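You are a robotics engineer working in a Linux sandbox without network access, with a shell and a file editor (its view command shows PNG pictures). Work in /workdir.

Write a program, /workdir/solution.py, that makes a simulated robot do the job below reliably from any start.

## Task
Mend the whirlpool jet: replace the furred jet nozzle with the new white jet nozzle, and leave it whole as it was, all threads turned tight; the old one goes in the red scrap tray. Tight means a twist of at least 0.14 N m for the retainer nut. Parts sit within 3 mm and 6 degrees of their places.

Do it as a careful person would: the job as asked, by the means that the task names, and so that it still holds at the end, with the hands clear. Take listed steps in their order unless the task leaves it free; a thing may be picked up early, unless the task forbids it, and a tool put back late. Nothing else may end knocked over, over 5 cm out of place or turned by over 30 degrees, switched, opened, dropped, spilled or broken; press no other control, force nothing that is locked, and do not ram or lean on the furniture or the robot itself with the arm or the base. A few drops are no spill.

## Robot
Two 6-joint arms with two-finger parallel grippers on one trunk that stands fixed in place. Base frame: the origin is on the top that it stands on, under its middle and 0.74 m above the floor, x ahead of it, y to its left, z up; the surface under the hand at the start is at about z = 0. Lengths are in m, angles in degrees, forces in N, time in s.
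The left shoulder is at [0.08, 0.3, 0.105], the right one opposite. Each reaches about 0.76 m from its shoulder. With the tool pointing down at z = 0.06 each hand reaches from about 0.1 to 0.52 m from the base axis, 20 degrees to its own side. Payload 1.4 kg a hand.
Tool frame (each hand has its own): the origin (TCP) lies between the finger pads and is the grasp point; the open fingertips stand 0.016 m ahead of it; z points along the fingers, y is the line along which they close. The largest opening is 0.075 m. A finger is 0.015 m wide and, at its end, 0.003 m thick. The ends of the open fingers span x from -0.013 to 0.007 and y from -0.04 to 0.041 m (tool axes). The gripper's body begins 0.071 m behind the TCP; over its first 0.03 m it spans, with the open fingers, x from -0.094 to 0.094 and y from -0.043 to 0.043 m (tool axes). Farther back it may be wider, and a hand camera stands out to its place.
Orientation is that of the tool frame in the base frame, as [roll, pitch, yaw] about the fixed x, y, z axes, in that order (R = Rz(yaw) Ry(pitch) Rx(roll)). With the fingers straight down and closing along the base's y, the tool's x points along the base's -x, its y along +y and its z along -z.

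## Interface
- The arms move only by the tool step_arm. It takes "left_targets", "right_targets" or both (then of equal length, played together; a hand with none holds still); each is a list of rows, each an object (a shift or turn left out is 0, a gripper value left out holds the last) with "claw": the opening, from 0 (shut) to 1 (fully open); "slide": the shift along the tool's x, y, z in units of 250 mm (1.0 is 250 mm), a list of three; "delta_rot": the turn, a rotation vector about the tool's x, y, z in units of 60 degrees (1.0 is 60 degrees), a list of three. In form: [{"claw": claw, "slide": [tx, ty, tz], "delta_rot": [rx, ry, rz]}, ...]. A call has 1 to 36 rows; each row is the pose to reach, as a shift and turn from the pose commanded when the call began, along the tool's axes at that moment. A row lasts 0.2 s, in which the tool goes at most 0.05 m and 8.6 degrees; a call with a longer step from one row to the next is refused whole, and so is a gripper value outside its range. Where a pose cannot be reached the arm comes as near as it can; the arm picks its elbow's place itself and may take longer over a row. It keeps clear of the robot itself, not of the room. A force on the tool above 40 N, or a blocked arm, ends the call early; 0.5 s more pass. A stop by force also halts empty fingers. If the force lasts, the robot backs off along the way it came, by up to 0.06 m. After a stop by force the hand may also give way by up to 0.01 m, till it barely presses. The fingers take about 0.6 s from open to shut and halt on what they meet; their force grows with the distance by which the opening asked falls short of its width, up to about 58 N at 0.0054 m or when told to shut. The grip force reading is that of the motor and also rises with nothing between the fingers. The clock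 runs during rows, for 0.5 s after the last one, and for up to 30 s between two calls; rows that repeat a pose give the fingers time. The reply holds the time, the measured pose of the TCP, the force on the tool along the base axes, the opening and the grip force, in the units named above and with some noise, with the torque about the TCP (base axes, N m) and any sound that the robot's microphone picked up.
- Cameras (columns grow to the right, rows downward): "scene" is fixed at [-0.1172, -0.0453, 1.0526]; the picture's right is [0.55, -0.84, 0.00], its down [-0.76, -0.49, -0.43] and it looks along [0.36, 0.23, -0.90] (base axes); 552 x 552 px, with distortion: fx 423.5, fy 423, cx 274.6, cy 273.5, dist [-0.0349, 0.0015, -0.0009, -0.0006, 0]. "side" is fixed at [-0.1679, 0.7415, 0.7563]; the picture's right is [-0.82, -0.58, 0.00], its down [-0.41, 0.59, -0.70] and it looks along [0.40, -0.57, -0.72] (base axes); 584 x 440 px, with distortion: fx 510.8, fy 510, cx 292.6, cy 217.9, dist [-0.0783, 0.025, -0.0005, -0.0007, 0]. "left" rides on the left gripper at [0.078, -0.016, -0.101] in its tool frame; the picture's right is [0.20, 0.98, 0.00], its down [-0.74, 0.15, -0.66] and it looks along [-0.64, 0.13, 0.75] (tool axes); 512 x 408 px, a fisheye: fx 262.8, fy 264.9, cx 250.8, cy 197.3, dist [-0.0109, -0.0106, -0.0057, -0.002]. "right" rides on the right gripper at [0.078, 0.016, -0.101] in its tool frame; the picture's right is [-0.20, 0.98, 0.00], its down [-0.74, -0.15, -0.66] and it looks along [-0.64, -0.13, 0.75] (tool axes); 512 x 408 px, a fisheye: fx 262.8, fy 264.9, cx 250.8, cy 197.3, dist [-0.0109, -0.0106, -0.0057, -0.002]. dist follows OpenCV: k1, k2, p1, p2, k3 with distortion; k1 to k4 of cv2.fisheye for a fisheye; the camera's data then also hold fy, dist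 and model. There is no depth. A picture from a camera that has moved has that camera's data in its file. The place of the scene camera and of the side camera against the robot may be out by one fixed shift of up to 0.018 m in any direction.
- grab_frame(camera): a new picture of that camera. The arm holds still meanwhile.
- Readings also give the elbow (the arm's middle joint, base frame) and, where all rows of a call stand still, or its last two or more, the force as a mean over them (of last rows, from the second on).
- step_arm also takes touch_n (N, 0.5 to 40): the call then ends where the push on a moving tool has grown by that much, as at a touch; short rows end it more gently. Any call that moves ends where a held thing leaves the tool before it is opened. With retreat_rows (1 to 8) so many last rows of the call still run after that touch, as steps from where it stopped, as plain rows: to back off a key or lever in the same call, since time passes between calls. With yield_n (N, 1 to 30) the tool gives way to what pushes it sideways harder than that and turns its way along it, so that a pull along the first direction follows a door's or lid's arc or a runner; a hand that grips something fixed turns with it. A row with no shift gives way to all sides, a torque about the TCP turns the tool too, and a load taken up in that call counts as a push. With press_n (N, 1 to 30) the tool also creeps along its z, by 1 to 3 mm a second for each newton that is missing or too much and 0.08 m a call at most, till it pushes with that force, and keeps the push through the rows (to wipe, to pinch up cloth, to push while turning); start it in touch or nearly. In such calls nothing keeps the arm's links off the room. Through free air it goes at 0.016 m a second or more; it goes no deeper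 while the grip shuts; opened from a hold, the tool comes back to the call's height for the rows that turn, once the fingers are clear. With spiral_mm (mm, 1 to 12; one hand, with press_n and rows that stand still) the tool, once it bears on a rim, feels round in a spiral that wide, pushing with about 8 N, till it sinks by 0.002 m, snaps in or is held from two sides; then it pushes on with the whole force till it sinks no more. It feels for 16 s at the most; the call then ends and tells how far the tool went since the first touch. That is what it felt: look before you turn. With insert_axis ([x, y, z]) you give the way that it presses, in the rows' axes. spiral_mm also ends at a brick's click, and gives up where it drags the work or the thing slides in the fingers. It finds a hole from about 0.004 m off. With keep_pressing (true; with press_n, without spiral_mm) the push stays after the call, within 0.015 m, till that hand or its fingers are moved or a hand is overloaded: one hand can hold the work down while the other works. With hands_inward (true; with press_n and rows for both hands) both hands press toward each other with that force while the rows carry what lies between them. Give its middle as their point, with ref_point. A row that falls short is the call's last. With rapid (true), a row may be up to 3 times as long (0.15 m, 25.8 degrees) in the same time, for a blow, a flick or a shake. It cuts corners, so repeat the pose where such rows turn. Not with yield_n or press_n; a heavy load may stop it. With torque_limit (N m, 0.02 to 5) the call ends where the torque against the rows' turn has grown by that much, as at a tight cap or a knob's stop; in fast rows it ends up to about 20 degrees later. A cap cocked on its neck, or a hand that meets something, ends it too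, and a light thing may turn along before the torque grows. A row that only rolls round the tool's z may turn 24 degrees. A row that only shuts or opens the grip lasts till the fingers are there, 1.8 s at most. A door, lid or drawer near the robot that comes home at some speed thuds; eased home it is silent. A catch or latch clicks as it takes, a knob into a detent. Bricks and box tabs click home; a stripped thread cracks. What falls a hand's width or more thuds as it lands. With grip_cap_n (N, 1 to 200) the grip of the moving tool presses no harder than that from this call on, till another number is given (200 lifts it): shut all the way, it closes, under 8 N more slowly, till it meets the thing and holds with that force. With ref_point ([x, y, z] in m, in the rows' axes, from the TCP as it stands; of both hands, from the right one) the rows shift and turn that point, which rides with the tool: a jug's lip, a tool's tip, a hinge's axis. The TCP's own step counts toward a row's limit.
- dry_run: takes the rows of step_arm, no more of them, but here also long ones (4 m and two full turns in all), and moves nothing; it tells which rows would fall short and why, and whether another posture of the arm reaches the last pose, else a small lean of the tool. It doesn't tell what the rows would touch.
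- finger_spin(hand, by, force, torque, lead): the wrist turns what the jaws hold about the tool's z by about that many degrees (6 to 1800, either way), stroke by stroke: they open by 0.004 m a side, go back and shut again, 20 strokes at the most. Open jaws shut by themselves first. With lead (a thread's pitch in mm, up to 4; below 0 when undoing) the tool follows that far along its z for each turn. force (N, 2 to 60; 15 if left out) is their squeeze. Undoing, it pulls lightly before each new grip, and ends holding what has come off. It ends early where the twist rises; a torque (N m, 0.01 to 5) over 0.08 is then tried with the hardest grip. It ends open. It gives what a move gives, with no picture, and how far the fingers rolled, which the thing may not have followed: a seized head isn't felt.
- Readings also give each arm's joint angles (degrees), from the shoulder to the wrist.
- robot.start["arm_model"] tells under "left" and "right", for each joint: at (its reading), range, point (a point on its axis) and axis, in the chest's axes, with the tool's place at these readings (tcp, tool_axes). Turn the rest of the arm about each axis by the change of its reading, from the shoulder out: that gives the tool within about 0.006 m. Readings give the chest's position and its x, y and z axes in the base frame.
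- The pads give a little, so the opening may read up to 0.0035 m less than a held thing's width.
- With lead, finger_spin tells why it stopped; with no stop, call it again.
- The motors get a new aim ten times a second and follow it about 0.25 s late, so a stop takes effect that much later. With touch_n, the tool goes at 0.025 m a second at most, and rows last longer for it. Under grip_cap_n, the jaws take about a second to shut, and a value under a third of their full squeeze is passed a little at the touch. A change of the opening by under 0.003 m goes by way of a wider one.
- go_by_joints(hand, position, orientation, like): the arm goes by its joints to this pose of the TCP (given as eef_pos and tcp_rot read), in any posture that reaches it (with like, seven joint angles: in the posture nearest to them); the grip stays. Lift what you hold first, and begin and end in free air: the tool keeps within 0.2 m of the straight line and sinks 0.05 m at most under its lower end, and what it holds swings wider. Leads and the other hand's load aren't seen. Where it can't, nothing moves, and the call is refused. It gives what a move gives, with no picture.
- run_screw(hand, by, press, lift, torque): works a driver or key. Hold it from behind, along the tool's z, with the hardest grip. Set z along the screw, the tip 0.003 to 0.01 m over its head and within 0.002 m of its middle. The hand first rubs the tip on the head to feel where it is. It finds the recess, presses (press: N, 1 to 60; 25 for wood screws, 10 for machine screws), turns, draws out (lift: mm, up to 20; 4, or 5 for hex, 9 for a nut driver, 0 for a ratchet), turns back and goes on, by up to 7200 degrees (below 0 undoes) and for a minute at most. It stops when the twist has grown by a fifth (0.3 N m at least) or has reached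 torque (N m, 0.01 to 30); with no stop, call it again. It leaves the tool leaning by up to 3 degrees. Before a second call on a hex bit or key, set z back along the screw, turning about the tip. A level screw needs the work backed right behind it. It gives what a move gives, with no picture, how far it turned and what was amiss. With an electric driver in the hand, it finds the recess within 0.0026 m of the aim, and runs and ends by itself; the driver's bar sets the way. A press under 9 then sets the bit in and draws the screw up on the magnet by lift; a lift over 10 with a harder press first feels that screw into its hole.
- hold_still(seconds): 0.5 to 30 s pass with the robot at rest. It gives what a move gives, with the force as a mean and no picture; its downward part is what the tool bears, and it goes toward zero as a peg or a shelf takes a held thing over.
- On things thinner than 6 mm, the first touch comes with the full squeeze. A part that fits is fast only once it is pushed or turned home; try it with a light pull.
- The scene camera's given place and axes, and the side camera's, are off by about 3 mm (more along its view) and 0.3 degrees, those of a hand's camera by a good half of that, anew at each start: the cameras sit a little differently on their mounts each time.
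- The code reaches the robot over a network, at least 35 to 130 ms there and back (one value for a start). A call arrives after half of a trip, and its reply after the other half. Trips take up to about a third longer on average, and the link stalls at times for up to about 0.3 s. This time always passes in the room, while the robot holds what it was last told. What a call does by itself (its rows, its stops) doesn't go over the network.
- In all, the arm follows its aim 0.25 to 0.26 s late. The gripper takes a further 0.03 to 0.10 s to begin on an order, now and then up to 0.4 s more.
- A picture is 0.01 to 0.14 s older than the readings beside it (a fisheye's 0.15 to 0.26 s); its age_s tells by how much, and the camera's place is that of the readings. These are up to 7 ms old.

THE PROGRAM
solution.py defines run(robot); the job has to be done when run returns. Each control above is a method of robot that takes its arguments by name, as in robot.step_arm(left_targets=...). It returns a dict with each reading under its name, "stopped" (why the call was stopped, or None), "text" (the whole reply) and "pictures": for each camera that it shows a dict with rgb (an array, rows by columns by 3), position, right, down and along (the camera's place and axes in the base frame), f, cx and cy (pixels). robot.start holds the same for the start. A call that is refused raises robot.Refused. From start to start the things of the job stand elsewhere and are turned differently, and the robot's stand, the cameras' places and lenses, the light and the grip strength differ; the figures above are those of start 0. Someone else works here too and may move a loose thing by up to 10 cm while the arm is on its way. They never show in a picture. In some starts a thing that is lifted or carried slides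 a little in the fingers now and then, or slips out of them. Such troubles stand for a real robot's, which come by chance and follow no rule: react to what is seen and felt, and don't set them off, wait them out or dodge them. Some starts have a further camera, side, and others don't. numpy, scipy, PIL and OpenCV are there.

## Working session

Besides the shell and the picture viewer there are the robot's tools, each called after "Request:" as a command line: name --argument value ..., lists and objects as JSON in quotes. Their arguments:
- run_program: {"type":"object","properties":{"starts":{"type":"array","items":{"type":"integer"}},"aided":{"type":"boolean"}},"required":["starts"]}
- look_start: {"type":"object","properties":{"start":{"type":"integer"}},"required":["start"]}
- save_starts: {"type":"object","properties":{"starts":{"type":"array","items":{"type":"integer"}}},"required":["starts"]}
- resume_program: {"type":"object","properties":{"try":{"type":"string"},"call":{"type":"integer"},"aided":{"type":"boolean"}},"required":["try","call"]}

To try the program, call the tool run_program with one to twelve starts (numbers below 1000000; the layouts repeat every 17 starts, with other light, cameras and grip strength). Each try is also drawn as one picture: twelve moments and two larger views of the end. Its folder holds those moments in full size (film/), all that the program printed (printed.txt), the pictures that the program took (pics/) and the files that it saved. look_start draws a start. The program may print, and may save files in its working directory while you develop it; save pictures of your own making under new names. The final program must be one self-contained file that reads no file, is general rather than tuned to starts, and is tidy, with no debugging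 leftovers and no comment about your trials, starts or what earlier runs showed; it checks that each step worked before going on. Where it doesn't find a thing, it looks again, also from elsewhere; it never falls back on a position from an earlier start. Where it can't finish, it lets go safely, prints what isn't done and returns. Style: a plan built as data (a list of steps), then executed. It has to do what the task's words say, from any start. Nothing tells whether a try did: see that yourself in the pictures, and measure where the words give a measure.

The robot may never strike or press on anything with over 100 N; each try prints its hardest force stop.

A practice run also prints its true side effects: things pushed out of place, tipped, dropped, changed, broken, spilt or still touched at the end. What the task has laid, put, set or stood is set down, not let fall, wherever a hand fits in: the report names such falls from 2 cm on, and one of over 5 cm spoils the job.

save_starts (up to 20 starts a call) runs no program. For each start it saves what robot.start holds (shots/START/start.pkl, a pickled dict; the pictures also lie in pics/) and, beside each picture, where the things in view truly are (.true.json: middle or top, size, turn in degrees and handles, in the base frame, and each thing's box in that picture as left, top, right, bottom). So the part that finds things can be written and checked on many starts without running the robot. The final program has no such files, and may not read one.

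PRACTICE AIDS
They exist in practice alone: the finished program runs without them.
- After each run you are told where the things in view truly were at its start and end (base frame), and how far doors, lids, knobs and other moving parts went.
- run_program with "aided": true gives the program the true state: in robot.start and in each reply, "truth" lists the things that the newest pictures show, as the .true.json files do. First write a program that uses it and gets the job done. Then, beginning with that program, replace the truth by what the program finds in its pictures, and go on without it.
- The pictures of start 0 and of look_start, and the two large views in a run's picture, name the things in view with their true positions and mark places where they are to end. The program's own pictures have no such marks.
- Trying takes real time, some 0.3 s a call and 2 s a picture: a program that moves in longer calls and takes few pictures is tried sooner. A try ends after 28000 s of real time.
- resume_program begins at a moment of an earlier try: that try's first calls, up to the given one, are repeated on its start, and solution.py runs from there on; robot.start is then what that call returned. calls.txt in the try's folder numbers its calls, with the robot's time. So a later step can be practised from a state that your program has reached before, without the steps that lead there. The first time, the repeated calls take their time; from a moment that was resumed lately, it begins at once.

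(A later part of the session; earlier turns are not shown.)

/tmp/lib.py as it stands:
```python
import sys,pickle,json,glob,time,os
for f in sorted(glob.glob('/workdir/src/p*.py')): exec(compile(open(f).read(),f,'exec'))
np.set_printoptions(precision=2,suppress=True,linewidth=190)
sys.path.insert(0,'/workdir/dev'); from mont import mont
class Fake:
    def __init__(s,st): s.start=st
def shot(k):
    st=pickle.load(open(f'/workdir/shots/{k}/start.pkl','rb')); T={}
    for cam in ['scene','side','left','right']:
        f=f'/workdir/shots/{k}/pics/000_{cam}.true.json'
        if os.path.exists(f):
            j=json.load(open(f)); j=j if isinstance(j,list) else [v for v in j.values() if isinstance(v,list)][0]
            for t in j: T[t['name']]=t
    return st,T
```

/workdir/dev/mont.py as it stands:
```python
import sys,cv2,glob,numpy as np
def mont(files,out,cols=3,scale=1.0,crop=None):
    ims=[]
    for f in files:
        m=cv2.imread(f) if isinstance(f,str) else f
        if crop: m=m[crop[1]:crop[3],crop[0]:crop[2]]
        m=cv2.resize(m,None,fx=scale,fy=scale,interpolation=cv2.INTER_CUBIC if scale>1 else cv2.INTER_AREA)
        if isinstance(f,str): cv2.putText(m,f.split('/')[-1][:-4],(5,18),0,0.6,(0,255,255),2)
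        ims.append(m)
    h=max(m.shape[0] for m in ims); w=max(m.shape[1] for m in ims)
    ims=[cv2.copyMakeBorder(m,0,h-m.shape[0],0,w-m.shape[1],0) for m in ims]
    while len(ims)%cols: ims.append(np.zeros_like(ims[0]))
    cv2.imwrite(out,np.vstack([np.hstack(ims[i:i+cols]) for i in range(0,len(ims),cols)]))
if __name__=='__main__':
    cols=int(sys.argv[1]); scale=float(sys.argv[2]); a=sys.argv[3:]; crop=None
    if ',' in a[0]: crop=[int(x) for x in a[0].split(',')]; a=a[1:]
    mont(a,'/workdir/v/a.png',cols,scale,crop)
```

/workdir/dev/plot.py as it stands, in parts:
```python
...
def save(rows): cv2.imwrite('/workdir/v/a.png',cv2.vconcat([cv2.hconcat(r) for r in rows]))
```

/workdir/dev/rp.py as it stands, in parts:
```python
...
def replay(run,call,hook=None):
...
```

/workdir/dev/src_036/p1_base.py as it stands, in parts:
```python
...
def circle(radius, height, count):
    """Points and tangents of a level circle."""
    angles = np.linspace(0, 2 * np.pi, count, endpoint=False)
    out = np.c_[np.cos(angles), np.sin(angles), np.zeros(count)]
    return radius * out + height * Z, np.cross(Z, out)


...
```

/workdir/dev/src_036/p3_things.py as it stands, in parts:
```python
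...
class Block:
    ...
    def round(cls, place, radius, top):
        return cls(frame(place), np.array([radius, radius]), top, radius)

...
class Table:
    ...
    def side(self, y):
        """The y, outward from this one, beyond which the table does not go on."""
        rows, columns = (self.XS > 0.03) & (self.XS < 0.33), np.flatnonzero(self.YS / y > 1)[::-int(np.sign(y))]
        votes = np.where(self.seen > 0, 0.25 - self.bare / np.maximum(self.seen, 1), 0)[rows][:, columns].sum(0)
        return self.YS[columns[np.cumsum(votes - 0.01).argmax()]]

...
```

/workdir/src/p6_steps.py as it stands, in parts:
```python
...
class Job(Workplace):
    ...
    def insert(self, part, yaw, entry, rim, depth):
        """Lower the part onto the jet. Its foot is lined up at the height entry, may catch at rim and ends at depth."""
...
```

```bash
cd /workdir && python3 dev/ev.py 036; cat dev/lg.sh; cat dev/tru.py
```

```text
## 036_start60 calls 509 t631 lower 1 -2 -2 -2 0 -3 | W moved@232
## 036_start61 calls 499 t632 lower 1 -1 -2 -1 -1 24 -1 | 
## 036_start62 calls 960 t1141 lower -1 -1 -0 -1 2 20 8 20 12 0 0 24 -2 | W tilt61@341
     [695] screw the retainer nut on tight: the white nozzle does not sit in its place
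## 036_start63 calls 593 t706 lower 0 -0 -2 -2 5 -1 -2 | 
     [326] ["left hand out of reach, approached as far as the arm can: row 22 (row 22: the arm would meet the robot's body; short by 0.003 m and 0.0 degrees)"]
     [326] screw the retainer nut on tight: the arm cannot reach there
## 036_start64 calls 275 t344 lower 1 128 | 
     [200] ['the left forearm leant on something, up to 22 N']
     [202] ['the left forearm leant on something, up to 24 N', 'stops so far: 1', 'stopped in row 4 (left hand): the arm was blocked; the commanded pose is now t
     [202] put the retainer nut aside: stopped in row 4 (left hand): the arm was blocked; the commanded pose is now the measured one
     [203] ['the left forearm leant on something, up to 9 N', 'stops so far: 1']
     [209] ['the left forearm leant on something, up to 34 N', 'stops so far: 1']
     [211] ['the left forearm leant on something, up to 23 N', 'stops so far: 2', 'stopped in row 4 (left hand): the arm was blocked; the commanded pose is now t
     [211] put the retainer nut aside: stopped in row 4 (left hand): the arm was blocked; the commanded pose is now the measured one
     [218] ['the left forearm leant on something, up to 30 N', 'stops so far: 2']
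     [220] ['the left forearm leant on something, up to 33 N', 'stops so far: 3', 'stopped in row 6 (left hand): the arm was blocked (forearm on something outsid
     [220] put the retainer nut aside: stopped in row 6 (left hand): the arm was blocked (forearm on something outside); the commanded pose is now the meas
     [223] ['the left forearm leant on something, up to 8 N', 'stops so far: 3']
     [227] ['the left forearm leant on something, up to 21 N', 'stops so far: 3']
     [229] ['the left forearm leant on something, up to 33 N', 'stops so far: 4', 'stopped in row 3 (left hand): the arm was blocked (forearm on something outsid
     [229] put the retainer nut aside: stopped in row 3 (left hand): the arm was blocked (forearm on something outside); the commanded pose is now the meas
     [230] ['the left forearm leant on something, up to 4 N', 'stops so far: 4']
     [236] ['the left forearm leant on something, up to 26 N', 'stops so far: 4']
     [238] ['the left forearm leant on something, up to 39 N', 'stops so far: 5', 'stopped in row 6 (left hand): the arm was blocked; the commanded pose is now t
     [239] ['the left forearm leant on something, up to 5 N', 'stops so far: 5']
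     [241] ['the left forearm leant on something, up to 11 N', 'stops so far: 5']
     [245] ['the left forearm leant on something, up to 25 N', 'stops so far: 5']
     [247] ['the left forearm leant on something, up to 31 N', 'stops so far: 6', 'stopped in row 4 (left hand): the arm was blocked; the commanded pose is now t
     [248] ['the left forearm leant on something, up to 4 N', 'stops so far: 6']
     [250] ['the left forearm leant on something, up to 7 N', 'stops so far: 6']
     [254] ['the left forearm leant on something, up to 23 N', 'stops so far: 6']
     [256] ['the left forearm leant on something, up to 32 N', 'stops so far: 7', 'stopped in row 5 (left hand): the arm was blocked (forearm on something outsid
     [257] ['the left forearm leant on something, up to 5 N', 'stops so far: 7']
     [259] ['the left forearm leant on something, up to 5 N', 'stops so far: 7']
     [263] ['the left forearm leant on something, up to 28 N', 'stops so far: 7']
     [265] ['the left forearm leant on something, up to 37 N', 'hardest press of base, trunk or arm so far: 33 N', 'stops so far: 8', 'stopped in row 4 (left han
     [266] ['the left forearm leant on something, up to 12 N', 'hardest press of base, trunk or arm so far: 33 N', 'stops so far: 8']
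     [271] ['left hand out of reach, approached as far as the arm can: row 1 (row 1: joint 4 at its end (1 is at the shoulder); short by 0.008 m and 1.0 degrees)
     [274] not done: put the retainer nut aside; take the furred nozzle out; put the furred nozzle in the scrap tray; seat the white nozzle; screw the reta
## 036_start65 calls 523 t644 lower 2 3 -4 -4 -1 -3 | 
## 036_start66 calls 468 t589 lower 1 -0 -0 -0 -1 -2 | W moved@44
## 036_start67 calls 511 t657 lower -1 1 1 -2 -0 26 -3 | W moved@232
#!/bin/bash
# lg.sh run from to
awk -F'[][]' -v n=${2:-0} -v m=${3:-99999} '$2+0>=n && $2+0<=m || $2==""' /workdir/runs/${1%/}/log.txt | sed "s/'//g; s/  */ /g; s/, /,/g; s/\[ /[/g; s/ \]/]/g; s/\. / /g; s/\.\]/]/g"
import pickle,sys
c=pickle.load(open('/workdir/runs/%s/calls.pkl'%sys.argv[1].replace('_','_start'),'rb')); last=None; out=[]
for i in range(int(sys.argv[3]),min(len(c),int(sys.argv[4])+1)):
    for t in c[i][2].get('truth',[]):
        if sys.argv[2] in t['name'] and 'centre' in t:
            s='%d,%d,%d/%d/%d'%(*[round(1000*x) for x in t['centre']],t['yaw'],t['tilt'])
            if s!=last: out.append('[%d]%s'%(i,s))
            last=s
print(' '.join(out))
```

```bash
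cd /workdir && dev/lg.sh 036_start64 150 215 | cut -c1-260; ls runs/036_start64 runs/036_start64/film
```

```text
[150] mv t178 n3 <[230 286.9 89.7] z[-0.1 -0.5] y-88> lag [-0.4 0.2 -0.4 0.1 0.2 -0] F [3.3 0.4 0.1] Tz -0.05 w 67.5 
[153] mv t186 n30 <[229.8 285.1 89.3] z[-0 -0.5] y80> lag [-0.5 -0.1 0.3 0.3 0.7 -0.5] F [4.6 0.6 1.9] Tz -0.08 w 67.5 
[155] mv t188 n5 <[231.6 286.6 89.1] z[-0.2 -0] y81> lag [-0.7 0.9 -1.4 0 1 -0.3] F [-4.7 0.7 -3.9] Tz -0.04 w 67.5 
[156] mv t190 n5 <[231.2 286.7 89.2] z[-0.3 -0] y81> lag [-0.7 0.9 -1.4 -0.1 1 -0.4] F [-3.5 0.1 -1.1] Tz -0.05 w 48.2 
[159] mv t198 n34 <[230.6 287 90.2] z[-0 -0.1] y-88> lag [-0.6 -0 0.2 0.1 0.2 -0.7] F [5.2 -1.4 2] Tz -0.02 w 48.3 
[161] mv t200 n6 <[229.9 287.3 90.7] z[-0.3 -0.2] y-88> lag [-0.3 0.1 -2.8 1.7 0.3 0.1] F [-1.9 -2.5 -11.8] Tz -0.08 w 48.3 
[162] mv t202 n2 <[230.6 287.2 90.4] z[-0 -0.1] y-88> lag [-0.5 0.3 -0.5 0.2 0.2 -0.1] F [1.2 -0.8 0.4] Tz -0.05 w 48.3 
[163] mv t203 n3 <[230.2 287.2 90.5] z[-0.1 -0.2] y-88> lag [-0.4 0.3 -0.5 0.1 0.3 -0.1] F [1.8 -0.3 -0.3] Tz -0.07 w 68.2 
[166] mv t211 n30 <[231 285.8 90.9] z[-0.1 -0.4] y80> lag [-0.4 -0.3 0.5 0.2 0.5 -0.3] F [4.6 -0.1 2.1] Tz -0.04 w 68.2 
[167] mv t213 n5 <[230.6 285.8 91.1] z[-0 -0.3] y80> lag [-0.5 -0.2 0.5 0.2 0.4 -0.7] F [4.6 -0.3 2.5] Tz -0.06 w 47.2 
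[170] mv t222 n34 <[230.6 287.1 91.8] z[-0.2 0] y-88> lag [-0.8 -0 0.2 0 -0.1 -1.2] F [5.3 -1.2 1.9] Tz 0.00 w 47.0 
[172] mv t224 n6 <[229.9 287 92.4] z[-0.4 -0.1] y-88> lag [-0.4 0.2 -2.8 1.6 0.3 0.1] F [-2.4 -1.7 -11.8] Tz -0.12 w 47.0 
[173] mv t225 n2 <[230.7 287.2 92.2] z[-0.2 -0.1] y-88> lag [-0.3 0.3 -0.5 0.2 0.3 -0] F [3 -1.8 0.5] Tz -0.02 w 47.0 
[174] mv t226 n3 <[230.6 287.1 92.1] z[-0.3 -0.1] y-88> lag [-0.4 0.2 -0.5 0.1 0.3 -0.1] F [1.6 -1.1 -0.4] Tz -0.04 w 68.0 
[177] mv t234 n30 <[230.9 285.6 91.8] z[0.1 -0.2] y80> lag [-0.5 -0.1 0.3 0.3 0.4 -0.3] F [4.1 0.1 1.7] Tz -0.05 w 68.0 
[178] mv t237 n5 <[230.4 285.9 91.8] z[-0 -0.3] y80> lag [-0.3 -0.1 0.4 0.2 0.5 -0.5] F [3.3 -0.4 1.6] Tz 0.03 w 48.2 
[181] mv t245 n34 <[230.8 287.3 93.2] z[-0.1 -0.4] y-88> lag [-0.4 0.1 0.2 0 0.3 -0.5] F [4.8 -1.3 1.7] Tz -0.01 w 48.0 
[183] mv t247 n6 <[229.7 287.2 93.4] z[-0.4 -0.3] y-88> lag [-0.4 0.3 -2.9 1.6 0.2 -0.1] F [-3.4 -2.2 -13.2] Tz -0.01 w 48.0 
[184] mv t248 n2 <[230.5 287.3 93.2] z[-0.2 -0.4] y-88> lag [-0.4 0.4 -0.5 0.2 0.3 0] F [1.8 -0.5 -1.2] Tz -0.03 w 48.0 
[185] mv t250 n3 <[230.4 287.2 93.2] z[-0.2 -0.4] y-88> lag [-0.4 0.4 -0.6 0.1 0.3 -0.1] F [1.1 -0.5 -0.6] Tz -0.07 w 67.8 
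[188] mv t257 n30 <[231.1 285.9 92.2] z[-0.3 -0.5] y80> lag [-0.3 -0.3 0.5 0.1 0.5 -0.2] F [3.7 -0.4 1.9] Tz -0.03 w 67.8 
[189] mv t260 n5 <[230.7 285.7 91.9] z[-0.2 -0.4] y80> lag [-0.5 -0.2 0.4 0.3 0.4 -0.5] F [4.7 0.3 1.9] Tz -0.02 w 48.0 
[192] mv t268 n34 <[231 286.9 93.2] z[-0.1 -0.2] y-88> lag [-0.4 0 0.3 -0.1 0.4 -0.9] F [4.7 -1.7 2.7] Tz 0.03 w 48.1 
[194] mv t270 n6 <[229.8 286.8 99.4] z[-0.4 -0.2] y-88> lag [-0.3 0.4 -1.6 0.1 0.3 0] F [-0.6 -1.3 -4.3] Tz -0.01 w 48.1 
[196] mv t274 n13 <[230.1 288.7 133.3] z[0.6 -0] y-87> lag [-0.3 0.7 -1.4 0.1 0.2 -0] F [-3 -2 -4.6] Tz -0.06 w 48.1 
[196] ===== put the retainer nut aside
[200] mv t279 n16 <[291.8 441.5 148.8] z[-3.7 -1.9] y-151> lag [-2.6 4.2 -2.9 -6.7 -0.1 0.8] F [-12.3 -16.4 -3.6] Tz -0.08 w 48.1 [the left forearm leant on something,up to 22 N]
[202] mv t281 n9 <[305.7 444.2 133.1] z[-0.4 -0] y-148> lag [-2.8 6.6 11.7 -18.2 0.2 -1.5] F [-1.5 -6.1 3] Tz 0.02 w 48.1 [the left forearm leant on something,up to 24 N,stops so far: 1,stopped in row 4 (left hand): the arm was blocked; the commanded pose is n
[202] put the retainer nut aside: stopped in row 4 (left hand): the arm was blocked; the commanded pose is now the measured one
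[203] mv t282 n2 <[299 442.2 135.9] z[-1.7 -0.8] y-150> lag [-0.3 0.4 -0.2 -2.1 0.3 1.8] F [-4.6 -4.8 -4.5] Tz 0.05 w 48.1 [the left forearm leant on something,up to 9 N,stops so far: 1]
[205] mv t283 n5 <[294.4 441.4 139.9] z[-2.6 -1.3] y-151> lag [-0.2 0.4 0.3 -1.9 0.2 1.6] F [-5.3 -5 -4.3] Tz 0.05 w 48.1 [stops so far: 1]
[205] ===== put the retainer nut aside
[209] mv t287 n6 <[290 437.9 153.9] z[-6 -3.5] y-151> lag [-2.9 2.3 -1.6 -9.1 0.2 1.9] F [-15.5 -19.1 -9.5] Tz 0.02 w 48.1 [the left forearm leant on something,up to 34 N,stops so far: 1]
[211] mv t288 n9 <[299.8 441 135.9] z[-3.6 -1.9] y-152> lag [-3.6 4.6 14.1 -22.5 0.1 2.1] F [-4 -4.4 -3.9] Tz 0.04 w 48.1 [the left forearm leant on something,up to 23 N,stops so far: 2,stopped in row 4 (left hand): the arm was blocked; the commanded pose is n
[211] put the retainer nut aside: stopped in row 4 (left hand): the arm was blocked; the commanded pose is now the measured one
[212] mv t289 n2 <[297.2 440 141] z[-4.1 -2.1] y-152> lag [-0.4 0.4 0.5 -1.9 0.2 0.1] F [-4.7 -4.5 -4.8] Tz 0.01 w 48.1 [stops so far: 2]
[214] mv t291 n5 <[296.3 439.7 141.9] z[-4.3 -2.2] y-152> lag [-0.4 -0.8 1.1 -1.6 0.2 0.1] F [-0.2 -2.7 -3.3] Tz 0.03 w 48.1 [stops so far: 2]
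[214] ===== put the retainer nut aside
runs/036_start64:
calls.pkl
calls.txt
film
film.png
log.txt
pics
printed.txt
solution.py

runs/036_start64/film:
00_0s.png
01_17s.png
02_28s.png
03_44s.png
04_60s.png
05_89s.png
06_113s.png
07_144s.png
08_186s.png
09_222s.png
10_279s.png
11_344s.png
```

View /workdir/runs/036_start64/film.png

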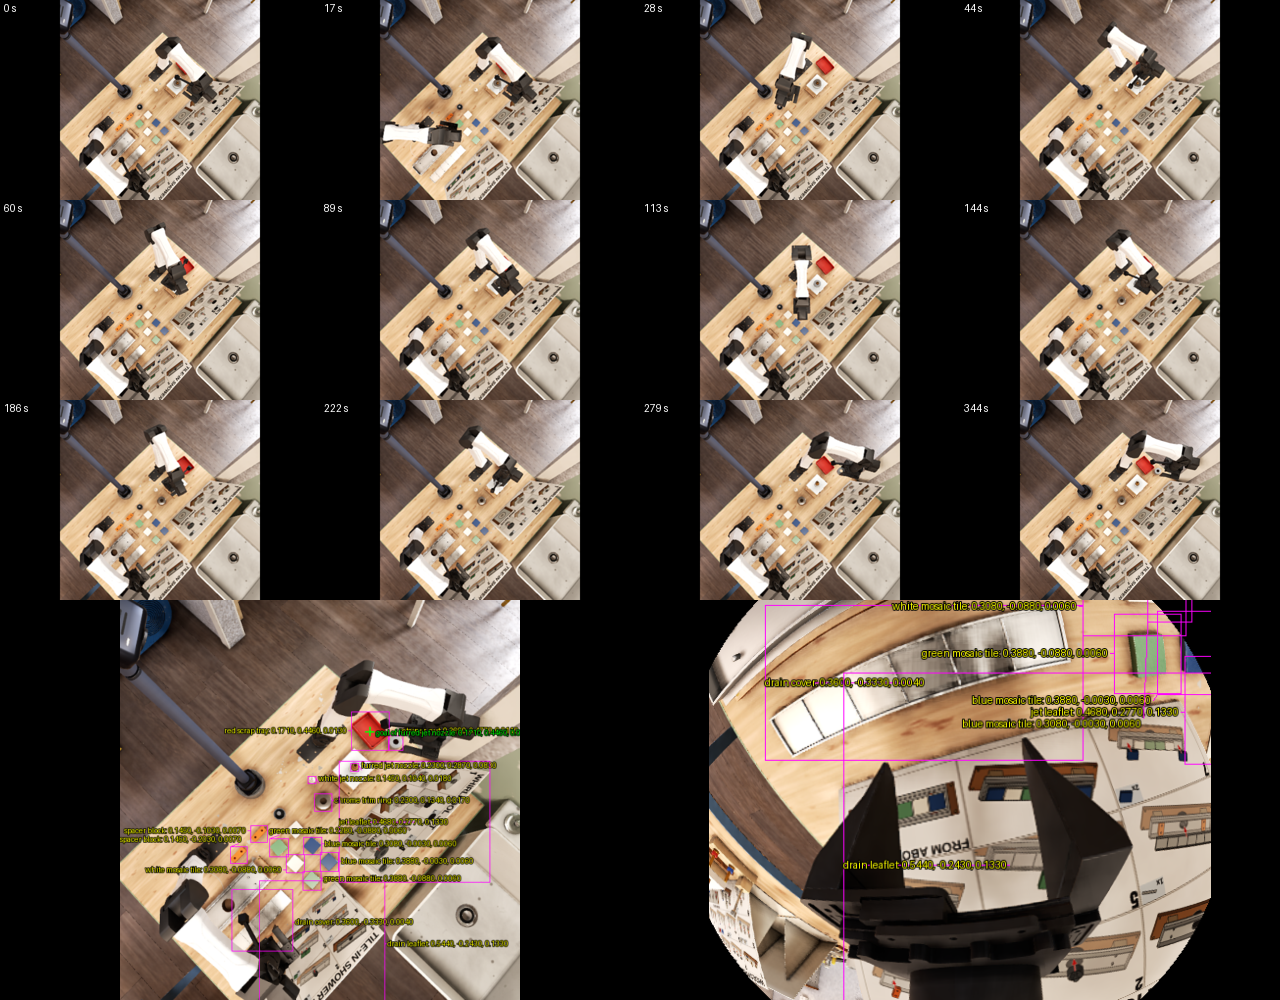

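```bash
cd /workdir && python3 -c "
from PIL import Image
im=Image.open('runs/036_start64/film/10_279s.png'); print(im.size)
im.crop((230,20,552,300)).resize((966,840),Image.LANCZOS).save('/tmp/a.png')
"; ls runs/036_start64/pics | head -40; cat dev/rp.py; cat dev/multi.py; ls shots | head -30
```

```text
(640, 400)
000_left.json
000_left.png
000_right.json
000_right.png
000_scene.json
000_scene.png
000_side.json
000_side.png
007_scene.json
007_scene.png
020_scene.json
020_scene.png
033_scene.json
033_scene.png
047_left.json
047_left.png
054_left.json
054_left.png
055_scene.json
055_scene.png
062_left.json
062_left.png
069_left.json
069_left.png
070_scene.json
070_scene.png
077_left.json
077_left.png
081_left.json
081_left.png
095_left.json
095_left.png
104_left.json
104_left.png
126_left.json
126_left.png
138_left.json
138_left.png
145_left.json
145_left.png
# replay helper: job=replay('026_36',call) gives the Job as it stood when that call had returned
import sys; sys.path.insert(0,'/workdir/dev')
from lib import *
class Stop(BaseException): pass
def replay(run,call,hook=None):
    past=pickle.load(open('/workdir/runs/%s/calls.pkl'%run.replace('_','_start'),'rb'))
    class R:
        Refused=KeyError; start=past[0][2]; i=0
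        def __getattr__(s,n):
            def f(**k):
                if R.i>=call: raise Stop
                R.i+=1; assert past[R.i][0]==n,(R.i,n); return past[R.i][2]
            return f
    job=Job(R()); job.R=R
    if hook: hook(job)
    try:
        for e in PLAN: attempt(job,*e)
    except (Stop,IndexError): pass
    except AssertionError as e: print("diverged",run,e,file=sys.stderr)
    return job,past
import pickle,sys,numpy as np,cv2,glob
sys.path.insert(0,'/workdir/dev')
from mont import mont
# multi.py cols scale crop|- run:idx ...   (idx: last picture at or before the call)
cols=int(sys.argv[1]); S=float(sys.argv[2]); crop=None if sys.argv[3]=='-' else [int(x) for x in sys.argv[3].split(',')]
ims=[]; cache={}
for a in sys.argv[4:]:
    r,i=a.split(':'); i=int(i); r=r.replace('_','_start')
    if r not in cache: cache={r:pickle.load(open('/workdir/runs/%s/calls.pkl'%r,'rb'))}
    c=cache[r]
    while not c[i][2].get('pictures'): i-=1
    m=list(c[i][2]['pictures'].values())[0]['rgb'][...,::-1]
    if crop: m=m[crop[1]:crop[3],crop[0]:crop[2]]
    m=cv2.resize(m,None,fx=S,fy=S,interpolation=cv2.INTER_CUBIC if S>1 else cv2.INTER_AREA); cv2.putText(m,a.split(':')[0]+':%d'%i,(5,18),0,0.55,(0,255,255),2); ims.append(m)
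mont(ims,'/workdir/v/a.png',cols,1.0)
0
1
10
11
12
13
14
15
16
2
3
4
5
6
7
8
9
```

View /tmp/a.png

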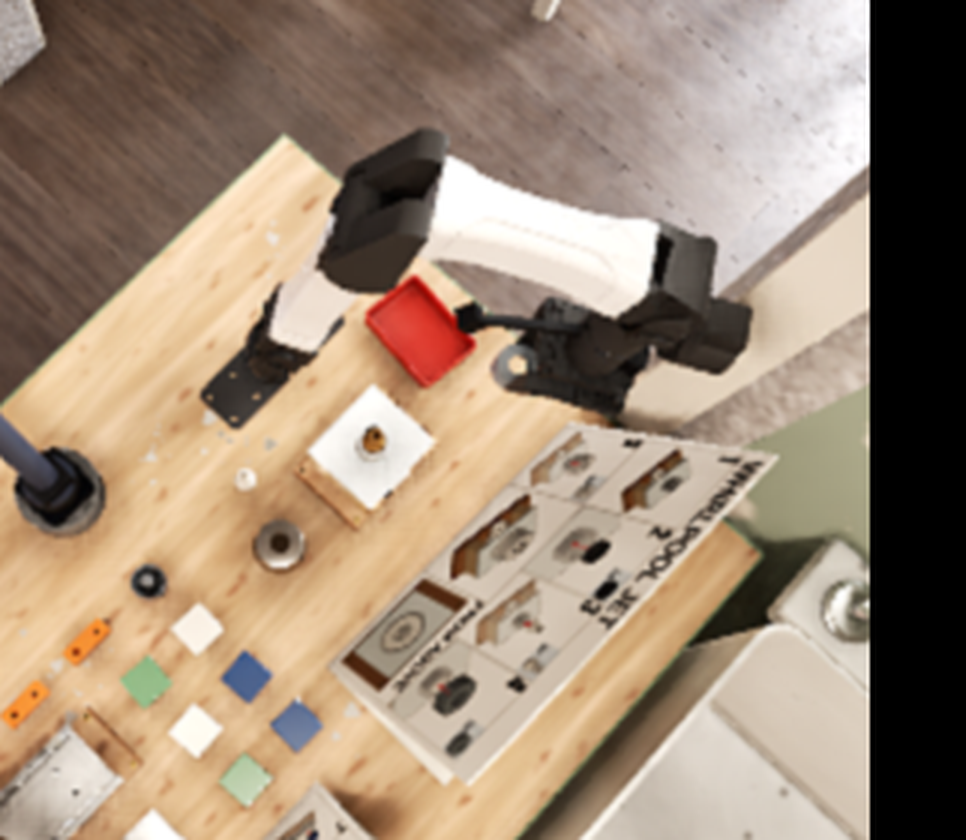

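```bash
cd /workdir && cat dev/lib.py | head -30; cat > /tmp/m.py <<'EOF'
import sys; sys.path.insert(0,'/workdir/dev')
from rp import *
job,past=replay('036_64',197)
T=job.table
print('side',T.side(job.arm.base[1]),job.walls, job.places.keys())
spots,merits=job.spots()
print(np.c_[spots[:,:2],merits][:40].round(3))
def img(T,extra=()):
    f=np.where(T.seen>0,T.bare/np.maximum(T.seen,1),0)
    im=np.dstack([f*255,f*255,f*255]).astype(np.uint8); im[T.seen==0]=(120,0,0)
    im[(T.to_unknown<0)&(T.seen>0),2]=200
    im=cv2.resize(im[::-1,::-1],None,fx=3,fy=3,interpolation=cv2.INTER_NEAREST)
    for p in extra:
        cv2.circle(im,(int((T.YS[-1]-p[1])/T.CELL*3),int((T.XS[-1]-p[0])/T.CELL*3)),3,(0,255,0),-1)
    return im
cv2.imwrite('/tmp/a.png',img(T,spots))
EOF
python3 /tmp/m.py
```

```text
import sys,pickle,json,glob,time,os
for f in sorted(glob.glob('/workdir/src/p*.py')): exec(compile(open(f).read(),f,'exec'))
np.set_printoptions(precision=2,suppress=True,linewidth=190)
sys.path.insert(0,'/workdir/dev'); from mont import mont
class Fake:
    def __init__(s,st): s.start=st
def shot(k):
    st=pickle.load(open(f'/workdir/shots/{k}/start.pkl','rb')); T={}
    for cam in ['scene','side','left','right']:
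        f=f'/workdir/shots/{k}/pics/000_{cam}.true.json'
        if os.path.exists(f):
            j=json.load(open(f)); j=j if isinstance(j,list) else [v for v in j.values() if isinstance(v,list)][0]
            for t in j: T[t['name']]=t
    return st,T
def load(run):
    """Job after the survey, rebuilt from the recorded pictures with the present code."""
    d=pickle.load(open('/workdir/data/%s.pkl'%run.replace('_','_start'),'rb'))
    job=Job(Fake(d['start'])); rs=[r for r in d['recs'] if r['title'].startswith('survey') and r['camera']!='side'][:7]
    q=list(rs); a=job.arm
    class Rb:
        def grab_frame(s,camera): r=q.pop(0); assert r['camera']==camera; return {'pictures':{camera:r['picture']}}
    def travel(*x): a.joints=q[0]['joints']; a.width=q[0]['width']
    job.overview=[job.look_from_above(d['start']['pictures'])]; job.robot=a.robot=Rb(); job.travel=travel; job.jet=rs[0]['jet']; job.survey(); del job.travel
    a.keeps_off_itself=lambda *p: True
    return job,d
class OnePic:
    def __init__(s,r,start): s.r=r; s.start=start
    def grab_frame(s,camera): return {'pictures':{camera:s.r['picture']}}
PARTS={p.name:p for p in (RING,NUT,FURRED,WHITE)}
TRUE={'trim ring':'chrome trim ring','retainer nut':'retainer nut','furred nozzle':'furred jet nozzle','white nozzle':'white jet nozzle'}
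side 0.7880000000000014 [Block(pose=array([[1.  , 0.  , 0.  , 0.  ],
       [0.  , 1.  , 0.  , 1.79],
       [0.  , 0.  , 1.  , 0.  ],
       [0.  , 0.  , 0.  , 1.  ]]), half=array([1., 1.]), top=1.0, rounding=0.0)] dict_keys([Part(name='white nozzle', walls=((0.0077, 0.0195, 0.036000000000000004),), rims=((0.0077, 0.036000000000000004), (0.0045000000000000005, 0.036000000000000004)), ball=(0.013000000000000001, 0.009000000000000001), face=(0.008, 0.012), colour='white', grasp=0.03, width=0.014, opening=0.032, squeeze=20, seat=0.009000000000000001), Part(name='trim ring', walls=((0.028300000000000002, 0.0032, 0.034), (0.0318, 0.0, 0.0032)), rims=((0.028300000000000002, 0.034), (0.0121, 0.034), (0.0318, 0.0)), ball=(), face=(0.02, 0.034), colour='foreign', grasp=0.016, width=0.055700000000000006, opening=0.075, squeeze=30, seat=0.0)])
[[0.32 0.43 0.06]
 [0.32 0.44 0.06]
 [0.33 0.43 0.06]
 [0.33 0.44 0.06]
 [0.32 0.45 0.06]
 [0.33 0.45 0.06]
 [0.32 0.47 0.06]
 [0.33 0.47 0.06]
 [0.32 0.48 0.06]
 [0.34 0.45 0.06]
 [0.33 0.48 0.06]
 [0.32 0.49 0.06]
 [0.33 0.42 0.06]
 [0.34 0.47 0.06]
 [0.3  0.43 0.06]
 [0.32 0.5  0.06]
 [0.33 0.15 0.06]
 [0.3  0.44 0.06]
 [0.33 0.49 0.06]
 [0.34 0.48 0.06]
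 [0.34 0.17 0.06]
 [0.33 0.14 0.06]
 [0.32 0.51 0.06]
 [0.34 0.44 0.06]
 [0.3  0.45 0.06]
 [0.33 0.5  0.06]
 [0.3  0.5  0.06]
 [0.35 0.47 0.06]
 [0.34 0.49 0.06]
 [0.33 0.13 0.06]
 [0.35 0.48 0.06]
 [0.32 0.42 0.05]
 [0.33 0.12 0.05]
 [0.3  0.51 0.05]
 [0.3  0.47 0.05]
 [0.34 0.18 0.05]
 [0.33 0.51 0.05]
 [0.3  0.49 0.05]
 [0.34 0.5  0.05]
 [0.33 0.41 0.05]]
```

View /tmp/a.png

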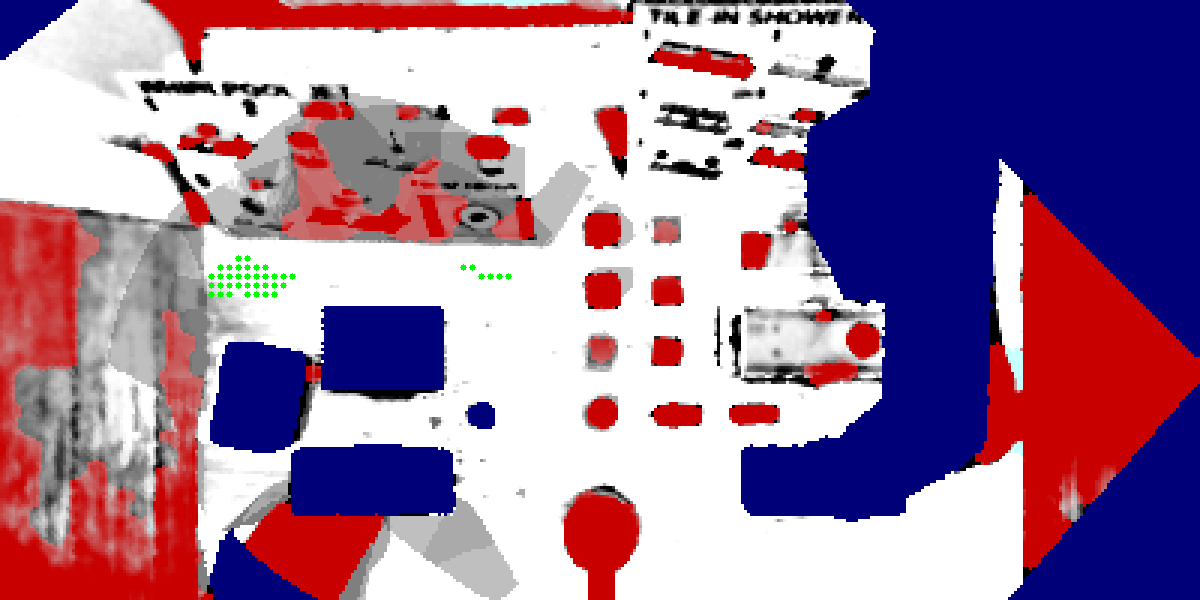

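```bash
cd /workdir && python3 dev/tru.py 036_62 "white jet" 290 960; dev/lg.sh 036_start62 296 372 | cut -c1-200
```

```text
[290]281,337,93/162/1 [291]281,337,88/162/1 [293]281,337,84/162/1 [295]281,337,83/162/1 [297]281,337,83/162/0 [341]278,345,81/176/61 [403]278,344,80/176/63 [409]278,344,80/174/62 [412]278,345,83/-163/91 [415]278,345,84/-161/93 [417]278,345,84/-161/94 [418]278,345,84/-159/95 [419]278,345,84/-159/96 [420]278,344,80/172/65 [422]278,344,80/171/64 [423]278,345,84/-162/94 [424]278,345,84/-161/94 [426]278,345,84/-159/97 [428]278,345,84/-158/97 [429]278,344,81/177/72 [430]278,344,81/176/72 [431]278,344,81/176/71 [432]278,345,83/-164/92 [435]278,345,84/-162/94 [437]278,345,84/-161/95 [438]277,352,87/-133/130 [440]277,353,86/-133/130 [442]277,357,82/-133/129 [444]277,358,82/-132/129 [446]277,358,82/-133/129 [448]277,358,82/-132/129 [450]278,358,82/-132/129 [452]278,349,83/-177/81 [454]278,349,83/-177/80 [455]278,350,83/-166/92 [457]278,349,83/-166/92 [458]278,350,83/-162/96 [460]278,350,83/-161/97 [461]278,349,83/-176/83 [464]278,351,84/-159/99 [465]278,351,84/-159/100 [466]278,351,84/-158/100 [467]277,355,84/-135/130 [470]278,348,82/175/72 [472]278,348,82/175/71 [473]278,347,84/-163/94 [476]279,347,84/-161/96 [479]279,348,84/-160/98 [480]279,348,84/-159/98 [481]280,346,82/180/76 [483]280,346,82/179/76 [484]279,348,84/-161/97 [486]279,348,84/-160/97 [487]279,348,84/-159/99 [488]279,348,84/-159/100 [489]279,348,84/-158/100 [490]280,345,81/173/71 [492]280,345,81/172/71 [493]279,345,84/-165/95 [495]279,345,84/-165/96 [496]279,347,85/-156/104 [497]279,347,85/-154/107 [498]278,352,87/-136/130 [499]278,349,83/-173/87 [502]278,351,84/-160/100 [504]278,351,84/-159/101 [505]278,351,84/-155/106 [506]278,351,84/-154/106 [507]278,351,84/-153/107 [508]277,355,85/-135/131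 [510]277,357,82/-135/131 [511]277,358,82/-134/131 [513]269,369,74/-149/180 [564]271,369,74/-148/180 [566]275,368,74/-148/178 [568]277,367,74/-148/180 [668]276,372,75/-148/166 [670]276,371,75/-148/168 [671]276,370,75/-148/171 [672]277,367,74/-148/179 [674]277,365,74/-148/179 [676]277,365,74/-148/176 [677]275,372,74/-149/180 [678]274,377,74/-148/180 [773]288,378,74/-164/174 [774]288,378,74/-164/175 [775]295,378,75/-168/166 [777]295,378,75/-169/166 [778]296,378,75/-169/166 [779]296,378,75/-169/165 [781]297,378,75/-169/164 [783]298,378,75/-169/162 [785]299,378,75/-169/161 [787]300,378,75/-168/160 [789]300,378,75/-168/158 [791]301,378,75/-168/156 [792]301,378,75/-167/156 [793]301,378,75/-167/155 [795]302,378,75/-167/153 [797]302,378,75/-167/152 [799]308,377,67/-143/102
[296] mv t379 n2 <[281.4 335.9 101.7] z[-0.1 0.4] y-170> lag [0.9 0 0.3 0.7 0.2 0.3] F [-0.4 -0.7 0.3] Tz 0.02 w 14.0 
[297] mv t381 n3 <[281.5 335.8 101.7] z[-0.1 0.4] y-170> lag [0.9 -0 0.3 0.7 0.2 0.2] F [-0.8 -0.1 -1.3] Tz -0.01 w 31.9 
[299] mv t383 n6 <[281.6 336.4 123.9] z[0.1 0.4] y-170> lag [0.9 -0.5 -0.3 0.9 0.2 0.4] F [-0.6 -0.5 -4.1] Tz 0.01 w 31.9 
[300] look S[280 337 61]/-90/0 W[281 337 83]/162/0 N[170 176 11]/157/0 R[281 181 17]/-128/0 F[183 493 22]/-153/0 T[200 500 13]/-79/0
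[300] jet <[279.8 335.7 56.3] z[0.3 0] y1> held 
[300] fit_part (white nozzle) -> (<[280.2 335.9 64.9] z[0.6 0.8] y10>,0.59)
[300] see_fitted (white nozzle) -> (0.53,0.0121,0.825)
[300] sits (white nozzle) -> True
[300] ===== screw the retainer nut on tight
[301] DRY left hand would fall short: row 19,20,21,22 (row 19: the arm would meet the robots bod
[302] DRY left hand would fall short: row 18,19,20,21,22 (row 18: the arm would meet the robots
[303] DRY left hand would fall short: row 20,21,22 (row 20: the arm would meet the robots body; s
[304] plan_grip (retainer nut) -> (<[170.5 171 0.4] z[0 0] y-28>,<[0 0 20.5] z[0 0] y180>)
[308] mv t387 n5 <[283.2 336.5 135.2] z[0.6 0.5] y-169> lag [0.9 0.2 -0.1 1 0.3 0.3] F [-2.4 -1.1 -3.4] Tz 0.00 w 75.2 
[310] mv t390 n13 <[169.1 173.1 130.2] z[-0.1 0.3] y152> lag [1.1 -0.3 0.6 1.3 -0.8 0.7] F [3.7 -2.4 2.5] Tz -0.06 w 75.2 
[312] mv t392 n6 <[172.9 172.5 84.2] z[1.2 0.3] y152> lag [1.2 1 0.9 0.8 -0.7 0.2] F [-0 0.3 2.4] Tz 0.09 w 75.2 
[313] look S[280 337 61]/-90/0 W[281 337 83]/162/0 N[170 176 11]/157/0 R[281 181 17]/-128/0 F[183 493 22]/-153/0
[313] fit_part (retainer nut) -> (<[170.5 171.6 -0.2] z[0.6 -0] y0>,0.719)
[313] confirm (retainer nut) -> True
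[314] DRY left hand would fall short: row 18,19,20,21,22 (row 18: the arm would meet the robots
[315] DRY left hand would fall short: row 18,19,20,21,22 (row 18: the arm would meet the robots
[316] DRY left hand would fall short: row 19,20,21,22 (row 19: the arm would meet the robots bod
[317] plan_grip (retainer nut) -> (<[170.5 171.6 -0.2] z[0 0] y-28>,<[0 0 20.5] z[0 0] y180>)
[320] mv t396 n5 <[172.1 174.3 83.8] z[0.6 0.5] y152> lag [0.8 1 0.1 1.4 -1.5 0.3] F [-1.8 -0.5 0.6] Tz 0.09 w 67.8 
[322] mv t398 n7 <[170.5 172.7 44] z[0.3 0.2] y152> lag [1 0.9 0.7 0.8 -1.1 0.2] F [0.2 -0.1 2.9] Tz 0.03 w 67.8 
[323] look S[280 337 61]/-90/0 W[281 337 83]/162/0 N[170 176 11]/157/0 R[281 181 17]/-128/0 F[183 493 22]/-153/0
[323] fit_part (retainer nut) -> (<[170.4 170.8 0.2] z[0.6 0.1] y-0>,0.633)
[325] mv t401 n8 <[169.8 173.3 18] z[0 0.6] y152> lag [1.4 0.7 0.7 0.6 -0 0.3] F [1 0.5 4] Tz 0.07 w 67.7 
[327] mv t402 n5 <[169.9 172.6 19.2] z[-0 0.3] y152> lag [1 -0.5 -1 1.5 -1 0.3] F [-0.7 0 -4.4] Tz 0.06 w 68.2 
[329] mv t404 n5 <[171.3 171.8 20.3] z[0.5 -0] y152> lag [1.4 -0.6 -0.8 0.9 -0.1 0.4] F [0.6 -0 -3.2] Tz 0.06 w 68.2 
[331] mv t406 n5 <[170.9 172.3 20] z[0.3 0.2] y152> lag [1.5 0.9 -1 1.6 0 0.3] F [-3.1 4.5 -2] Tz 0.07 w 68.2 
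[332] mv t409 n5 <[171.1 172 20.2] z[0.3 0.2] y151> lag [1.4 0.9 -0.9 1.5 0 0.4] F [-2.7 4.2 -0.6] Tz 0.03 w 47.8 
[334] mv t411 n8 <[170.2 173.5 49.2] z[-0 0.5] y151> lag [0.9 -0.6 -1.1 1.3 0 0.4] F [-0.2 0.2 -4.3] Tz 0.05 w 47.8 
[335] look S[280 337 61]/-90/0 W[281 337 83]/162/0 N[169 178 40]/157/0 R[281 181 17]/-128/0 F[183 493 22]/-153/0
[335] fit_part (retainer nut) -> (<[170.4 173.8 29.8] z[0.6 -0.5] y-28>,0.698)
[335] in_hand <[0.6 0.5 19.8] z[-0.5 0.3] y180>
[338] mv t414 n8 <[166.4 177.7 133.8] z[-0.8 1.3] y151> lag [0.9 1.2 -1.6 0.7 -0 0.4] F [-2.6 3.8 -3.8] Tz 0.00 w 47.5 
[341] mv t420 n24 <[285.3 331.1 134.2] z[-0.2 -0.9] y-75> lag [-0.1 0.5 -0.9 0.8 1.5 -0.2] F [-4.3 -2.6 -4] Tz 0.03 w 46.9 
[342] look S[280 337 61]/-90/0 W[278 345 81]/176/61 N[285 330 110]/-64/1 R[281 181 17]/-128/0 F[183 493 22]/-153/0 T[200 500 13]/-79/0
[342] fit_part (retainer nut) -> (<[284.4 329.3 100.5] z[0.1 0.8] y106>,0.826)
[342] in_hand <[1 0.3 34.4] z[0.1 0.2] y180>
[342] jet <[280.3 335.5 56.5] z[-0.7 0.2] y1> held <[4.5 -6.5 43.9] z[0.8 0.5] y105>
[346] mv t424 n5 <[286.8 326.7 150.7] z[0.1 -2.3] y-76> lag [0.6 0.6 -0.9 1.6 1.4 0.8] F [-4.1 -2.4 -4.1] Tz 0.07 w 46.9 
[349] mv t431 n26 <[171.6 169.6 151.3] z[1.5 0.2] y129> lag [0.2 0.9 0.3 1.7 -0.1 0.7] F [2.9 -1.5 1.6] Tz -0.01 w 46.9 
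[351] mv t433 n8 <[176.5 159.2 64.9] z[0.2 -1.2] y132> lag [0.7 0.1 1.7 1.7 -0.1 0.3] F [-0.5 -1 2] Tz -0.03 w 46.6 
[352] look S[280 337 61]/-90/0 W[278 345 81]/176/61 N[175 164 41]/142/1 R[281 181 17]/-128/0 F[183 493 22]/-153/0
[352] fit_part (retainer nut) -> (<[176.7 158.4 30.3] z[-0 1] y-48>,0.738)
[352] in_hand <[1 0.3 34.4] z[0.1 0.2] y180>
[354] mv t436 n8 <[173.7 167.6 43.2] z[0.3 0.9] y132> lag [0.7 0.8 1.9 -0.7 0.3 0.1] F [0.1 -0.1 2.5] Tz -0.06 w 46.6 
[356] mv t438 n7 <[174.5 164.5 40.6] z[0.4 -0.1] y132> lag [0.5 0.9 1.8 0 -1 0.2] F [0.2 -1.6 2.3] Tz -0.04 w 46.6 
[358] mv t440 n8 <[174.5 164.6 36.1] z[0.5 -0.2] y132> lag [0.8 1.1 1.8 -0 -0.2 0.1] F [-0.2 -0.3 3] Tz -0.03 w 46.6 
[358] lower () -> 0.00173
[359] mv t441 n2 <[174.1 164.5 36.5] z[0.4 -0.1] y132> lag [0.7 0.1 0.3 0.6 -0.1 0.1] F [-0.6 1 -4.1] Tz -0.09 w 46.6 
[360] mv t443 n3 <[174.5 164.8 36.6] z[0.5 -0] y132> lag [0.8 0.1 0.3 0.6 -0.2 0] F [-1.2 1.5 -3.6] Tz -0.07 w 67.7 
[362] mv t445 n7 <[175.8 162.8 76.5] z[0.9 -0.5] y132> lag [0.8 -0.3 0.1 0.8 -0.1 -0.2] F [0.5 -0.1 -3.6] Tz -0.03 w 67.7 
[363] look S[280 337 61]/-90/0 W[278 345 81]/176/61 N[173 170 11]/143/0 R[281 181 17]/-128/0 F[183 493 22]/-153/0
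[363] fit_part (retainer nut) -> (<[174.1 164.9 0.4] z[0 0] y-0>,0.783)
[364] DRY left hand would fall short: row 21,22 (row 21: the arm would meet the robots body; short
[365] plan_grip (retainer nut) -> (<[174.1 164.9 0.4] z[0 0] y-69>,<[0 0 20.5] z[0 0] y180>)
[369] mv t449 n5 <[176 162.5 85.4] z[0.9 -0.4] y132> lag [0.8 -0.4 -0.8 1.2 -0.1 0.1] F [0.4 0.2 -3.4] Tz -0.05 w 74.9 
[371] mv t451 n7 <[173.4 166.9 84.1] z[-0.3 0.3] y111> lag [1.1 -0.4 0.9 1.2 -0.9 0.4] F [3.5 -2.9 1.5] Tz -0.04 w 74.9 
[372] look S[280 337 61]/-90/0 W[278 345 81]/176/61 N[173 170 11]/143/0 R[281 181 17]/-128/0 F[183 493 22]/-153/0
[372] fit_part (retainer nut) -> (<[172 165 -0.3] z[0.1 0.2] y-0>,0.774)
[372] confirm (retainer nut) -> True
```

```bash
cd /workdir && cat dev/slide.py; ls runs | sed 's/_start.*//' | uniq -c | tr '\n' ' '; ls runs/*/calls.pkl | wc -l; du -sh runs data
```

```text
# slide.py RUN...: changes of the held part's true place against the tool while carried
import pickle,glob,sys,numpy as np
from scipy.spatial.transform import Rotation as Ro
Wd={'white jet nozzle':.014,'furred jet nozzle':.014,'retainer nut':.0475,'chrome trim ring':.0557}
for d in sorted(sum([glob.glob('/workdir/runs/%s_*'%a) for a in sys.argv[1:]],[])):
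    try: c=pickle.load(open(d+'/calls.pkl','rb'))
    except Exception: continue
    last={}; ev=[]
    for i,(n,k,o) in enumerate(c):
        if 'left_eef_pos' not in o: continue
        R=Ro.from_euler('xyz',o['left_tcp_rot'],degrees=True).as_matrix(); now={}
        for t in o.get('truth',[]):
            if t['name'] in Wd and o['left_finger_force']>8 and abs(o['left_grip_width']-Wd[t['name']])<.003:
                p=R.T@(np.array(t['centre'])-o['left_eef_pos'])*1000
                if np.linalg.norm(p)<45:
                    now[t['name']]=p
                    if t['name'] in last and abs(p-last[t['name']])[2]>2.6: ev.append('%s@%d:%s'%(t['name'][:3],i,np.round(p-last[t['name']]).astype(int).tolist()))
        last=now
    print(d[14:],' '.join(ev).replace(', ',','))
      1 002       1 003       1 004       1 005       1 006       1 007       1 008       1 009       1 010       2 011       2 012      12 013       1 014       1 015       1 016       1 017       8 018      12 019       1 020       1 021       1 022       1 023       7 024       8 025       2 026       8 027       8 028       7 029       1 030       1 031       1 032       1 033       1 034       1 035       8 036 100
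5.7G	runs
795M	data
```

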